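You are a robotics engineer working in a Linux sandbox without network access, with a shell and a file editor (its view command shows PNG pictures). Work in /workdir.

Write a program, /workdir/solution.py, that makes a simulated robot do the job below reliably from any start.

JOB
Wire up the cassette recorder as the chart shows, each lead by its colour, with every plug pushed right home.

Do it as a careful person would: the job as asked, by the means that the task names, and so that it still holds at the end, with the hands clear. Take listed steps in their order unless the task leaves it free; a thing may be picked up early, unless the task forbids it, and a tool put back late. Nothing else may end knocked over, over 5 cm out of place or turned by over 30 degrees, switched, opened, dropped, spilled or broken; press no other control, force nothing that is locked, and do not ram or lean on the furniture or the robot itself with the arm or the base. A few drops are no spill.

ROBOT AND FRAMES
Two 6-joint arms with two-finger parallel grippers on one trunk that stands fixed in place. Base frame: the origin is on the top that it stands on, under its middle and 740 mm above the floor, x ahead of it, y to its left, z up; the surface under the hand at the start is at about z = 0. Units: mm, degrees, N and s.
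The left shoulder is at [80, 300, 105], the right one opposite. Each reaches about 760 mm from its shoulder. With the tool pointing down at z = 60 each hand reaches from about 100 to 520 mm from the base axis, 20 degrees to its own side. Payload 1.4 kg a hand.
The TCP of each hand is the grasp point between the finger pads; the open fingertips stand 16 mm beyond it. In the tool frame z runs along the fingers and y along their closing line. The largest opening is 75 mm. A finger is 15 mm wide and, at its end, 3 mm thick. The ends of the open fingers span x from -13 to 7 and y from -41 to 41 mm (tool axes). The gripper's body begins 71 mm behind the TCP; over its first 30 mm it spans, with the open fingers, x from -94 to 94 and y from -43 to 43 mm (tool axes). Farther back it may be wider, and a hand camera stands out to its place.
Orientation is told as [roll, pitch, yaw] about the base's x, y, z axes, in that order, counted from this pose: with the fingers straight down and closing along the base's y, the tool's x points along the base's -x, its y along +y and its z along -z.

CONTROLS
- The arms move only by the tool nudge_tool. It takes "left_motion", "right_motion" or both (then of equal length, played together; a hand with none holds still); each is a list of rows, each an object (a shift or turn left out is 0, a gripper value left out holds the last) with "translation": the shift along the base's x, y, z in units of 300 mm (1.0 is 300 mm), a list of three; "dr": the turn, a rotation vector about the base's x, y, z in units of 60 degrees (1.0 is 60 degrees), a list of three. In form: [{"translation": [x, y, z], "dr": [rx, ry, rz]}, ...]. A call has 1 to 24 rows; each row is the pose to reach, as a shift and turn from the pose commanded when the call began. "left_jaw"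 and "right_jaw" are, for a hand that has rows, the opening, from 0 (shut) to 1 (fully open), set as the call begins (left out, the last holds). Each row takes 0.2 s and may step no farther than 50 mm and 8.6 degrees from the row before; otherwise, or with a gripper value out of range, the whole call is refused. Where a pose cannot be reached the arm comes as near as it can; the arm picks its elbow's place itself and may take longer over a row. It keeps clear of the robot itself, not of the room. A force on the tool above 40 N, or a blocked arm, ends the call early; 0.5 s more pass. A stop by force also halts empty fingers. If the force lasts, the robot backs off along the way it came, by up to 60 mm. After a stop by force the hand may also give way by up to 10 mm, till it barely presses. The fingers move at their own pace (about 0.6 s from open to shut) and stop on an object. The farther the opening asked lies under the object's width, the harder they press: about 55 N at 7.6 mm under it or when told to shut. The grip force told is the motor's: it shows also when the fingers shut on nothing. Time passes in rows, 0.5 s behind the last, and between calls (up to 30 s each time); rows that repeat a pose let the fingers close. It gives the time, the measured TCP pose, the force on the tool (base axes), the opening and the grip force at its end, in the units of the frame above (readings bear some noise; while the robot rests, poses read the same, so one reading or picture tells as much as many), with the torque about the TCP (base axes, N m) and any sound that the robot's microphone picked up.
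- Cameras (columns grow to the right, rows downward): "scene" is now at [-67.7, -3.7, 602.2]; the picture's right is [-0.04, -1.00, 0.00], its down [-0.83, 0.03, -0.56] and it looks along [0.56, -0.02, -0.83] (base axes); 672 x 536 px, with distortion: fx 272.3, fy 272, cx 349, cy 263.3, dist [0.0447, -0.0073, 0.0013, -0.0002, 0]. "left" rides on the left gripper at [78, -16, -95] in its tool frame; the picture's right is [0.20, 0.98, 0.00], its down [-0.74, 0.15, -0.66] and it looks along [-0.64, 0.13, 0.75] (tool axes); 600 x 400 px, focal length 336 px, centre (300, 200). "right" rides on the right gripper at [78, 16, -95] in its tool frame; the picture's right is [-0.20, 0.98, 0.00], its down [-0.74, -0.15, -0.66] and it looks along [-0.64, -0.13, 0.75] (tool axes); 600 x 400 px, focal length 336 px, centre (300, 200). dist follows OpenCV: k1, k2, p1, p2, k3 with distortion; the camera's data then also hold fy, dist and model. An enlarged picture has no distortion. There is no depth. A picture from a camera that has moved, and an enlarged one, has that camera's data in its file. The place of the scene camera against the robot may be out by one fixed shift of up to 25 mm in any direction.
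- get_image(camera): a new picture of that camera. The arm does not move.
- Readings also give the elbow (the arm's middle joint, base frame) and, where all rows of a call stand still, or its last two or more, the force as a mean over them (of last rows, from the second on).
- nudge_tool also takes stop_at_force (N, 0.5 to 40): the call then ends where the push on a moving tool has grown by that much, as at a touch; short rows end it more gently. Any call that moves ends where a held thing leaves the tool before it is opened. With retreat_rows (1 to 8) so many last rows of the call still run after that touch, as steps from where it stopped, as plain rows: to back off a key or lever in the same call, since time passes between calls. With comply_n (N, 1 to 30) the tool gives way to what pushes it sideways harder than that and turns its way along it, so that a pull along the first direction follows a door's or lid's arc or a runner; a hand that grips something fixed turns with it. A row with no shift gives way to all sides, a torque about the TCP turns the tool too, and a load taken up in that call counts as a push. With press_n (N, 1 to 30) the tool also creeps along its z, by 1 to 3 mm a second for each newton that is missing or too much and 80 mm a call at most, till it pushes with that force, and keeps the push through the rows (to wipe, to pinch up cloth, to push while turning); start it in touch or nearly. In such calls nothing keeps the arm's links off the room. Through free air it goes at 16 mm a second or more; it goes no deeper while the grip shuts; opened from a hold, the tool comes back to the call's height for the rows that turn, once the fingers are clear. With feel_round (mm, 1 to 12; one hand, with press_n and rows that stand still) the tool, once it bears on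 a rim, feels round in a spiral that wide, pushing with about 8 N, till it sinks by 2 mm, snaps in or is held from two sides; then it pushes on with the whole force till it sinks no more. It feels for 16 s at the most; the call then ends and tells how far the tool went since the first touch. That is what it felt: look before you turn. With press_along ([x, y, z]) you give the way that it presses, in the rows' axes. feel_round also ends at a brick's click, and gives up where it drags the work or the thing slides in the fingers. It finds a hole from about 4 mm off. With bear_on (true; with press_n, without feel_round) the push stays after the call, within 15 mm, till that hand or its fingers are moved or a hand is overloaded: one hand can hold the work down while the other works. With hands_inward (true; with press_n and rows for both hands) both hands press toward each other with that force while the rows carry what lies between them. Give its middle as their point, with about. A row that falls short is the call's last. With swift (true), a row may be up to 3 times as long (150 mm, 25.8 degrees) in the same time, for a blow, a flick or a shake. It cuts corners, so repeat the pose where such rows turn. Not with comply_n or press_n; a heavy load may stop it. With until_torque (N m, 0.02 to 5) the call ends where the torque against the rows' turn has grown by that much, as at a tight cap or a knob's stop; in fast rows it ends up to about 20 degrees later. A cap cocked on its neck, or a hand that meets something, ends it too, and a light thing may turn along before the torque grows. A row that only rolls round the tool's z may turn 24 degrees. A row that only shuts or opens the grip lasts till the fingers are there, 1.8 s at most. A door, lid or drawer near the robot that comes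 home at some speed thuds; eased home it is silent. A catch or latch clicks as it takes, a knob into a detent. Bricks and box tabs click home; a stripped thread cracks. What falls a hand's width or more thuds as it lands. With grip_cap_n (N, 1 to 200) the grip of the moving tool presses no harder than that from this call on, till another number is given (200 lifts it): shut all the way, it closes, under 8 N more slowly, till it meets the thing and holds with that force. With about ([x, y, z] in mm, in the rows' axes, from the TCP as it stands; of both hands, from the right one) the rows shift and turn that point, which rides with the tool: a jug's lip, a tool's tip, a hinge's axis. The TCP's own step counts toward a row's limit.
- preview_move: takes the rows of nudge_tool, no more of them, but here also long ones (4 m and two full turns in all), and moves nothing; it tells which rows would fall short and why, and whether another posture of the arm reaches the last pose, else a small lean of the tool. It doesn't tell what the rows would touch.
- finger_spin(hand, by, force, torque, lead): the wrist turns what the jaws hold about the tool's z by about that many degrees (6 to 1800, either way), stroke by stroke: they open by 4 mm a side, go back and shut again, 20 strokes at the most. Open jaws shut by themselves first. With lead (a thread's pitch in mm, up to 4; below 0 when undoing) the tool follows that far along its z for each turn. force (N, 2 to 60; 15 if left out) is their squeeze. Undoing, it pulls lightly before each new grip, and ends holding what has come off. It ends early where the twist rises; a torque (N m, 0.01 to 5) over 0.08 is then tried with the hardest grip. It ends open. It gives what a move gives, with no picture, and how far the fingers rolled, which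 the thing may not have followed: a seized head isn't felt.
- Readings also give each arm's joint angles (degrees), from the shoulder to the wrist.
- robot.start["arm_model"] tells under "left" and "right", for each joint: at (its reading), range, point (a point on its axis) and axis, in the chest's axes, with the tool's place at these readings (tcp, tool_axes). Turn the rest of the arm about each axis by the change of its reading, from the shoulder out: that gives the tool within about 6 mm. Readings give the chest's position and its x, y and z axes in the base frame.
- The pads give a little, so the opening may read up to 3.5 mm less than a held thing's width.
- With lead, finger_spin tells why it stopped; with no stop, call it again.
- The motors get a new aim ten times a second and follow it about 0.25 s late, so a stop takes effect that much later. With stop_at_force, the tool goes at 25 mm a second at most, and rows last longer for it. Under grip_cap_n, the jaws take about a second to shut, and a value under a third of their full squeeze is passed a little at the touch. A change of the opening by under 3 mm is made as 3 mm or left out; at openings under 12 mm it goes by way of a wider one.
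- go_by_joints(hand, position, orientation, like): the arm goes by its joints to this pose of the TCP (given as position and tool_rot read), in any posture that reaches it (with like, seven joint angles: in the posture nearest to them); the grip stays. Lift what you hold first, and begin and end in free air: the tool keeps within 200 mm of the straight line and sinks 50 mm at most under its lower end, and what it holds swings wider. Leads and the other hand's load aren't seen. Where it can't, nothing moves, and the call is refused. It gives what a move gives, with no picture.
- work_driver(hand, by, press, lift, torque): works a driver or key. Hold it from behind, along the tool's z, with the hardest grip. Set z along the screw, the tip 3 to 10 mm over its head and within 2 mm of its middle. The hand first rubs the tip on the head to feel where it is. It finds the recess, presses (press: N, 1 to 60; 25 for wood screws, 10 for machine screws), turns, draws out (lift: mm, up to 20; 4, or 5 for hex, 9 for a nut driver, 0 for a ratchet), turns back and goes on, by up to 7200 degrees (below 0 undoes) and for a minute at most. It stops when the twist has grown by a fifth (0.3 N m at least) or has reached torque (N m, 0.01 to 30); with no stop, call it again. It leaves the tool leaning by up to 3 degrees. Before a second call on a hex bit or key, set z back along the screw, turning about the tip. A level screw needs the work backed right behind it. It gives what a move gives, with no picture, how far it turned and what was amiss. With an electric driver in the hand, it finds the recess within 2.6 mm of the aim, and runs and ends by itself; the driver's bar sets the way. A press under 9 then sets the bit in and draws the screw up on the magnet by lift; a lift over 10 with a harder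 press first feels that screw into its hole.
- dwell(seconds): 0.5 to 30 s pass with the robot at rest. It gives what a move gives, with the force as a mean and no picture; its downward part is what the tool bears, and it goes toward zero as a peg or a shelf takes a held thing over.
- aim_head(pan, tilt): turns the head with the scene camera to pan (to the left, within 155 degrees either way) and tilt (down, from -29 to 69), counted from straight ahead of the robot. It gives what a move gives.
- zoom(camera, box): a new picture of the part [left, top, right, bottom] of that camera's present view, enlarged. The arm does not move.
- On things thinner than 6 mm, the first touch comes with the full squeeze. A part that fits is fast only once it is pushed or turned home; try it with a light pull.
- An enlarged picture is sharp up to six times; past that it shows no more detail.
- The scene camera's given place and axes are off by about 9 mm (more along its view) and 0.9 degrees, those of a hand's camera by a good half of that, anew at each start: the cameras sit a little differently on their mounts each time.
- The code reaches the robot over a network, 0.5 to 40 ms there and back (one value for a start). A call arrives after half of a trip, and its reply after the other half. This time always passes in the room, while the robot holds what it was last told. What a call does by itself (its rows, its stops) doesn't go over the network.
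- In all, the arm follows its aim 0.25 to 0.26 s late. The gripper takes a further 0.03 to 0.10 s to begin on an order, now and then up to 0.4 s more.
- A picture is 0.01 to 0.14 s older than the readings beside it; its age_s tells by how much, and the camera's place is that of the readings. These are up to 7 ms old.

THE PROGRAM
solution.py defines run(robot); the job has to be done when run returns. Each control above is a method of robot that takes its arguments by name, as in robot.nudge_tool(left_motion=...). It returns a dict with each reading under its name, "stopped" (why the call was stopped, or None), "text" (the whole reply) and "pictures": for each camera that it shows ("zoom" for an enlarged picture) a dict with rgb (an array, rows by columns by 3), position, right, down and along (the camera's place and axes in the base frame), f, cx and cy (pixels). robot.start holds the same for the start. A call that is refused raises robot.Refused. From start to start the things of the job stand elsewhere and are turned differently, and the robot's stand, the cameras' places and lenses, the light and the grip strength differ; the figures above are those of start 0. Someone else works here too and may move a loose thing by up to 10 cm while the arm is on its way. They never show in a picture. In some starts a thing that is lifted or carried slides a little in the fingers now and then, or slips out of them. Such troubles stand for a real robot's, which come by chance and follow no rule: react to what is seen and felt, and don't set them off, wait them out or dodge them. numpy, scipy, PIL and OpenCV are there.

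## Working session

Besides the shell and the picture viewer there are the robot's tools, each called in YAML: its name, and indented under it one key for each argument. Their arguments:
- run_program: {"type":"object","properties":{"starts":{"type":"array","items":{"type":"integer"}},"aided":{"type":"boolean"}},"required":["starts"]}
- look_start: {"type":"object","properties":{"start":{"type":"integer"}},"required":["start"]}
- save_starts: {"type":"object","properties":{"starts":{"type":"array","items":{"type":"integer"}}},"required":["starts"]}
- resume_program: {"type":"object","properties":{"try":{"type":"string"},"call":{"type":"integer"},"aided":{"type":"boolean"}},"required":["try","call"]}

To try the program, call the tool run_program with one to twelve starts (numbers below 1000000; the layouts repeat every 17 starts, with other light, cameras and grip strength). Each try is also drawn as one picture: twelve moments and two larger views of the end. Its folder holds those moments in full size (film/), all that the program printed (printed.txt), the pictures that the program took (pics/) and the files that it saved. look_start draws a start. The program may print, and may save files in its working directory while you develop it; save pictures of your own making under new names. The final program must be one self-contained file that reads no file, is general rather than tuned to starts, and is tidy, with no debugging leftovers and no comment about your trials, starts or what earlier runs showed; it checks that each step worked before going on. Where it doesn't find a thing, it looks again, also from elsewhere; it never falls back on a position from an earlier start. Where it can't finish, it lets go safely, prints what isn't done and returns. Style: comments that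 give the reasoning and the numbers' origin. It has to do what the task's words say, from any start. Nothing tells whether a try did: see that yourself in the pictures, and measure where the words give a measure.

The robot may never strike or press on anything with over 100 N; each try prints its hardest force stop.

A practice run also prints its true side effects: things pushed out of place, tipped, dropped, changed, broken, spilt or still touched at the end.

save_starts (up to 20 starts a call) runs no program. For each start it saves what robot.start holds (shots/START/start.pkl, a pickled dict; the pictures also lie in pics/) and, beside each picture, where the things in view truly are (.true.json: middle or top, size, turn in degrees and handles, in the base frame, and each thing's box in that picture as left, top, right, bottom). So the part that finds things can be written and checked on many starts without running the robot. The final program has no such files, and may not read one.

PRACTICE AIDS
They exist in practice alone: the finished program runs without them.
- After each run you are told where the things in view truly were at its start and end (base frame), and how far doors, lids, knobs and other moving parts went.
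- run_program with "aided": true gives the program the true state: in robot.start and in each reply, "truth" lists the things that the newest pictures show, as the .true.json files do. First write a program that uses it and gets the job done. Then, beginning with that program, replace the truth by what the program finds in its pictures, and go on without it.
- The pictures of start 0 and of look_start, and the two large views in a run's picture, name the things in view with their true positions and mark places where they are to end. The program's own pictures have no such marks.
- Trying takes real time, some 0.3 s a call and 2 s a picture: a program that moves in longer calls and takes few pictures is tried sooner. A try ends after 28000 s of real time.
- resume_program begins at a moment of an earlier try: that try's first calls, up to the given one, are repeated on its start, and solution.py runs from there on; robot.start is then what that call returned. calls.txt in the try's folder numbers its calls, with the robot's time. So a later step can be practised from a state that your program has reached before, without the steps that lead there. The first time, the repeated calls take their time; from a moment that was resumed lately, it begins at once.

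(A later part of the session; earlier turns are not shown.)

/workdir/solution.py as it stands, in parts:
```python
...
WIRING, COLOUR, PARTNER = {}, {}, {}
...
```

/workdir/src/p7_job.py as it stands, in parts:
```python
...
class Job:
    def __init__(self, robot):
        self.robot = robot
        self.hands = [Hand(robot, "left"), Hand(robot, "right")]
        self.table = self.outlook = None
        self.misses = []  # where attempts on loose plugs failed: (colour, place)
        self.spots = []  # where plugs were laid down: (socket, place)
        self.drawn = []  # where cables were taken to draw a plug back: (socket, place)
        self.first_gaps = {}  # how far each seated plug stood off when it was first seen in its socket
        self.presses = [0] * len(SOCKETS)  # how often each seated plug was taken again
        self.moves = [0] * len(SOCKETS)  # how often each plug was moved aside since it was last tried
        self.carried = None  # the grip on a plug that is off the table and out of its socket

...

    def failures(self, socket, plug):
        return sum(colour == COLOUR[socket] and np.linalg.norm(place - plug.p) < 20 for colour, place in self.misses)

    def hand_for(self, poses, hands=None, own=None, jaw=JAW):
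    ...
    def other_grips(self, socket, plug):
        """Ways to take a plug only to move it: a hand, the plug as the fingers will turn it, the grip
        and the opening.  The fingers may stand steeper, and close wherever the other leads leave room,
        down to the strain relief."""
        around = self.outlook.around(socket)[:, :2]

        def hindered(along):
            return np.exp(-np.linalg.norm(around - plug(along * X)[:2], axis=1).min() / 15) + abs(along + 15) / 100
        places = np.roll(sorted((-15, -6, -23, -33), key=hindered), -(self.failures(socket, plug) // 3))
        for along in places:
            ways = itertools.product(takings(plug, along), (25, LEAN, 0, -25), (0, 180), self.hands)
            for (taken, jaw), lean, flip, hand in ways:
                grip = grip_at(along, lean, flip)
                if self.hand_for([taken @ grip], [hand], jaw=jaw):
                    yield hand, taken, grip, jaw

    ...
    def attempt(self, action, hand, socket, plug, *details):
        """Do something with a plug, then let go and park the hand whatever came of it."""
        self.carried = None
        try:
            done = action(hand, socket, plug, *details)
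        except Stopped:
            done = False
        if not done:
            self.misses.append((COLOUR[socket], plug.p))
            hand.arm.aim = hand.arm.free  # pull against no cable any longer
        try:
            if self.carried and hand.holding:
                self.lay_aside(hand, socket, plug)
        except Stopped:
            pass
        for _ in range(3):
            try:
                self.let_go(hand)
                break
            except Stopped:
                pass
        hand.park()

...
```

run_program:
  starts: [1028,1041,1044,1048,1060,1062]

```text
start 1028: the program ran to its end; ended at 857 s after 677 calls; force stops 0; side effects: none; picture: runs/039_start1028/film.png
truly, at the start (base frame, mm): white lead middle [167.0, 111.0, 5.0]; white plug middle [270.0, 120.0, 7.0], turned -99.0 degrees; white plug middle [254.0, 62.0, 7.0], turned -101.0 degrees; red lead middle [245.0, 67.0, 3.0]; red plug middle [345.0, 90.0, 6.0], turned -95.0 degrees; red plug middle [340.0, 30.0, 6.0], turned -95.0 degrees; blue lead middle [176.0, 169.0, 3.0]; blue plug middle [258.0, 230.0, 6.0], turned -71.0 degrees; blue plug middle [278.0, 173.0, 6.0], turned -71.0 degrees; green lead middle [180.0, -233.0, 4.0]; green plug middle [281.0, -234.0, 7.0], turned -106.0 degrees; green plug middle [265.0, -292.0, 6.0], turned -108.0 degrees; yellow lead middle [248.0, -46.0, 3.0]; yellow plug middle [344.0, -13.0, 6.0], turned -88.0 degrees; yellow plug middle [346.0, -73.0, 6.0], turned -88.0 degrees; black lead middle [198.0, -167.0, 4.0]
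truly, at the end (base frame, mm): white lead middle [304.0, 152.0, 27.0]; white plug middle [393.0, 224.0, 38.0], turned -90.0 degrees; white plug middle [393.0, 69.0, 38.0], turned -90.0 degrees; red lead middle [305.0, 102.0, 17.0]; red plug middle [393.0, 176.0, 38.0], turned -90.0 degrees; red plug middle [393.0, 25.0, 38.0], turned -90.0 degrees; blue lead middle [309.0, 207.0, 21.0]; blue plug middle [393.0, 300.0, 38.0], turned -90.0 degrees; blue plug middle [393.0, 113.0, 38.0], turned -90.0 degrees; green lead middle [310.0, -205.0, 24.0]; green plug middle [393.0, -107.0, 38.0], turned -90.0 degrees; green plug middle [393.0, -304.0, 38.0], turned -90.0 degrees; yellow lead middle [306.0, -107.0, 22.0]; yellow plug middle [393.0, -19.0, 38.0], turned -90.0 degrees; yellow plug middle [393.0, -165.0, 38.0], turned -90.0 degrees; black lead middle [306.0, -137.0, 24.0]
All six leads are plugged in and home.

start 1041: the program ran to its end; ended at 733 s after 592 calls; force stops 0; side effects: none; picture: runs/039_start1041/film.png
truly, at the start (base frame, mm): white lead middle [169.0, 125.0, 3.0]; white plug middle [270.0, 140.0, 6.0], turned -99.0 degrees; white plug middle [261.0, 81.0, 6.0], turned -99.0 degrees; red lead middle [159.0, 29.0, 3.0]; red plug middle [261.0, 40.0, 6.0], turned -101.0 degrees; red plug middle [249.0, -19.0, 6.0], turned -101.0 degrees; blue lead middle [183.0, 243.0, 3.0]; blue plug middle [285.0, 243.0, 6.0], turned -108.0 degrees; blue plug middle [267.0, 185.0, 6.0], turned -108.0 degrees; green lead middle [206.0, -335.0, 3.0]; green plug middle [303.0, -305.0, 6.0], turned -90.0 degrees; green plug middle [303.0, -365.0, 6.0], turned -90.0 degrees; yellow lead middle [151.0, -121.0, 3.0]; yellow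 plug middle [239.0, -69.0, 6.0], turned -77.0 degrees; yellow plug middle [253.0, -127.0, 6.0], turned -77.0 degrees; black lead middle [208.0, -194.0, 3.0]
truly, at the end (base frame, mm): white lead middle [254.0, 97.0, 20.0]; white plug middle [343.0, 174.0, 38.0], turned -90.0 degrees; white plug middle [343.0, 19.0, 38.0], turned -91.0 degrees; red lead middle [253.0, 51.0, 21.0]; red plug middle [343.0, 126.0, 38.0], turned -90.0 degrees; red plug middle [343.0, -25.0, 38.0], turned -90.0 degrees; blue lead middle [258.0, 156.0, 25.0]; blue plug middle [343.0, 250.0, 38.0], turned -90.0 degrees; blue plug middle [343.0, 63.0, 38.0], turned -90.0 degrees; green lead middle [260.0, -255.0, 25.0]; green plug middle [343.0, -157.0, 38.0], turned -90.0 degrees; green plug middle [343.0, -354.0, 38.0], turned -90.0 degrees; yellow lead middle [253.0, -142.0, 21.0]; yellow plug middle [343.0, -69.0, 38.0], turned -90.0 degrees; yellow plug middle [343.0, -215.0, 38.0], turned -90.0 degrees; black lead middle [256.0, -197.0, 20.0]
All six leads are plugged in and home.

start 1044: the program ran to its end; ended at 807 s after 643 calls; force stops 0; side effects: none; picture: runs/039_start1044/film.png
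truly, at the start (base frame, mm): white lead middle [169.0, -51.0, 3.0]; white plug middle [266.0, -20.0, 6.0], turned -89.0 degrees; white plug middle [267.0, -80.0, 6.0], turned -89.0 degrees; red lead middle [254.0, -106.0, 4.0]; red plug middle [350.0, -78.0, 6.0], turned -88.0 degrees; red plug middle [352.0, -138.0, 6.0], turned -88.0 degrees; blue lead middle [238.0, 106.0, 3.0]; blue plug middle [297.0, 189.0, 6.0], turned -52.0 degrees; blue plug middle [333.0, 142.0, 6.0], turned -52.0 degrees; green lead middle [254.0, -365.0, 3.0]; green plug middle [350.0, -401.0, 6.0], turned -128.0 degrees; green plug middle [313.0, -448.0, 6.0], turned -128.0 degrees; yellow lead middle [186.0, -185.0, 3.0]; yellow plug middle [283.0, -151.0, 6.0], turned -88.0 degrees; yellow plug middle [285.0, -211.0, 6.0], turned -88.0 degrees; black lead middle [262.0, -261.0, 3.0]
truly, at the end (base frame, mm): white lead middle [307.0, -14.0, 20.0]; white plug middle [393.0, 74.0, 38.0], turned -90.0 degrees; white plug middle [393.0, -81.0, 38.0], turned -90.0 degrees; red lead middle [309.0, -39.0, 22.0]; red plug middle [393.0, 26.0, 38.0], turned -91.0 degrees; red plug middle [393.0, -125.0, 38.0], turned -91.0 degrees; blue lead middle [308.0, 55.0, 27.0]; blue plug middle [393.0, 150.0, 38.0], turned -90.0 degrees; blue plug middle [393.0, -37.0, 38.0], turned -91.0 degrees; green lead middle [310.0, -356.0, 26.0]; green plug middle [393.0, -257.0, 38.0], turned -90.0 degrees; green plug middle [393.0, -454.0, 38.0], turned -90.0 degrees; yellow lead middle [303.0, -242.0, 20.0]; yellow plug middle [393.0, -169.0, 38.0], turned -90.0 degrees; yellow plug middle [393.0, -315.0, 38.0], turned -90.0 degrees; black lead middle [306.0, -296.0, 20.0]
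All six leads are plugged in and home.

start 1048: the program ran to its end; ended at 917 s after 755 calls; force stops 0; side effects: none; picture: runs/039_start1048/film.png
truly, at the start (base frame, mm): white lead middle [173.0, 12.0, 3.0]; white plug middle [273.0, 34.0, 6.0], turned -95.0 degrees; white plug middle [268.0, -26.0, 6.0], turned -95.0 degrees; red lead middle [254.0, -89.0, 3.0]; red plug middle [344.0, -40.0, 6.0], turned -79.0 degrees; red plug middle [356.0, -99.0, 6.0], turned -79.0 degrees; blue lead middle [223.0, 155.0, 3.0]; blue plug middle [325.0, 159.0, 6.0], turned -105.0 degrees; blue plug middle [309.0, 101.0, 6.0], turned -105.0 degrees; green lead middle [150.0, -435.0, 3.0]; green plug middle [236.0, -381.0, 6.0], turned -75.0 degrees; green plug middle [251.0, -439.0, 6.0], turned -75.0 degrees; yellow lead middle [206.0, -227.0, 3.0]; yellow plug middle [302.0, -190.0, 6.0], turned -86.0 degrees; yellow plug middle [306.0, -250.0, 6.0], turned -86.0 degrees; black lead middle [166.0, -345.0, 3.0]
truly, at the end (base frame, mm): white lead middle [304.0, -4.0, 21.0]; white plug middle [393.0, 74.0, 38.0], turned -90.0 degrees; white plug middle [393.0, -81.0, 38.0], turned -90.0 degrees; red lead middle [304.0, -50.0, 20.0]; red plug middle [393.0, 26.0, 38.0], turned -90.0 degrees; red plug middle [393.0, -125.0, 38.0], turned -90.0 degrees; blue lead middle [308.0, 57.0, 24.0]; blue plug middle [393.0, 150.0, 38.0], turned -90.0 degrees; blue plug middle [393.0, -37.0, 38.0], turned -91.0 degrees; green lead middle [310.0, -356.0, 25.0]; green plug middle [393.0, -257.0, 38.0], turned -90.0 degrees; green plug middle [393.0, -454.0, 38.0], turned -90.0 degrees; yellow lead middle [303.0, -242.0, 20.0]; yellow plug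 middle [393.0, -169.0, 38.0], turned -90.0 degrees; yellow plug middle [393.0, -315.0, 38.0], turned -90.0 degrees; black lead middle [305.0, -296.0, 22.0]
All six leads are plugged in and home.

start 1060: the program ran to its end; ended at 1064 s after 895 calls; force stops 0; side effects: none; picture: runs/039_start1060/film.png
truly, at the start (base frame, mm): white lead middle [144.0, 61.0, 3.0]; white plug middle [245.0, 73.0, 6.0], turned -100.0 degrees; white plug middle [234.0, 14.0, 7.0], turned -100.0 degrees; red lead middle [245.0, 18.0, 3.0]; red plug middle [337.0, 62.0, 6.0], turned -82.0 degrees; red plug middle [346.0, 3.0, 6.0], turned -82.0 degrees; blue lead middle [174.0, 228.0, 3.0]; blue plug middle [273.0, 252.0, 6.0], turned -94.0 degrees; blue plug middle [269.0, 192.0, 6.0], turned -94.0 degrees; green lead middle [236.0, -370.0, 3.0]; green plug middle [332.0, -334.0, 6.0], turned -87.0 degrees; green plug middle [335.0, -394.0, 6.0], turned -87.0 degrees; yellow lead middle [226.0, -96.0, 3.0]; yellow plug middle [324.0, -65.0, 6.0], turned -90.0 degrees; yellow plug middle [324.0, -125.0, 6.0], turned -90.0 degrees; black lead middle [182.0, -194.0, 3.0]
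truly, at the end (base frame, mm): white lead middle [307.0, 99.0, 21.0]; white plug middle [393.0, 174.0, 38.0], turned -90.0 degrees; white plug middle [393.0, 19.0, 38.0], turned -91.0 degrees; red lead middle [304.0, 52.0, 20.0]; red plug middle [393.0, 126.0, 38.0], turned -90.0 degrees; red plug middle [393.0, -25.0, 38.0], turned -90.0 degrees; blue lead middle [308.0, 157.0, 27.0]; blue plug middle [393.0, 250.0, 38.0], turned -90.0 degrees; blue plug middle [393.0, 63.0, 38.0], turned -90.0 degrees; green lead middle [310.0, -256.0, 25.0]; green plug middle [393.0, -157.0, 38.0], turned -90.0 degrees; green plug middle [393.0, -354.0, 38.0], turned -90.0 degrees; yellow lead middle [303.0, -142.0, 20.0]; yellow plug middle [393.0, -69.0, 38.0], turned -90.0 degrees; yellow plug middle [393.0, -215.0, 38.0], turned -90.0 degrees; black lead middle [306.0, -196.0, 20.0]
All six leads are plugged in and home.

start 1062: the program ran to its end; ended at 877 s after 707 calls; force stops 1, the hardest at 40 N; side effects: none; picture: runs/039_start1062/film.png
truly, at the start (base frame, mm): white lead middle [167.0, 111.0, 5.0]; white plug middle [270.0, 120.0, 7.0], turned -99.0 degrees; white plug middle [254.0, 62.0, 7.0], turned -101.0 degrees; red lead middle [245.0, 67.0, 3.0]; red plug middle [345.0, 90.0, 6.0], turned -95.0 degrees; red plug middle [340.0, 30.0, 6.0], turned -95.0 degrees; blue lead middle [176.0, 169.0, 3.0]; blue plug middle [258.0, 230.0, 6.0], turned -71.0 degrees; blue plug middle [278.0, 173.0, 6.0], turned -71.0 degrees; green lead middle [180.0, -233.0, 4.0]; green plug middle [281.0, -234.0, 7.0], turned -106.0 degrees; green plug middle [265.0, -292.0, 6.0], turned -108.0 degrees; yellow lead middle [248.0, -46.0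, 3.0]; yellow plug middle [344.0, -13.0, 6.0], turned -88.0 degrees; yellow plug middle [346.0, -73.0, 6.0], turned -88.0 degrees; black lead middle [198.0, -167.0, 4.0]
truly, at the end (base frame, mm): white lead middle [303.0, 147.0, 23.0]; white plug middle [393.0, 224.0, 38.0], turned -90.0 degrees; white plug middle [393.0, 69.0, 38.0], turned -90.0 degrees; red lead middle [304.0, 98.0, 20.0]; red plug middle [393.0, 176.0, 38.0], turned -90.0 degrees; red plug middle [393.0, 25.0, 38.0], turned -90.0 degrees; blue lead middle [309.0, 206.0, 23.0]; blue plug middle [393.0, 300.0, 38.0], turned -90.0 degrees; blue plug middle [393.0, 113.0, 38.0], turned -90.0 degrees; green lead middle [310.0, -205.0, 24.0]; green plug middle [393.0, -107.0, 38.0], turned -90.0 degrees; green plug middle [393.0, -304.0, 38.0], turned -90.0 degrees; yellow lead middle [306.0, -107.0, 21.0]; yellow plug middle [393.0, -19.0, 38.0], turned -90.0 degrees; yellow plug middle [393.0, -165.0, 38.0], turned -90.0 degrees; black lead middle [306.0, -136.0, 23.0]
All six leads are plugged in and home.
```

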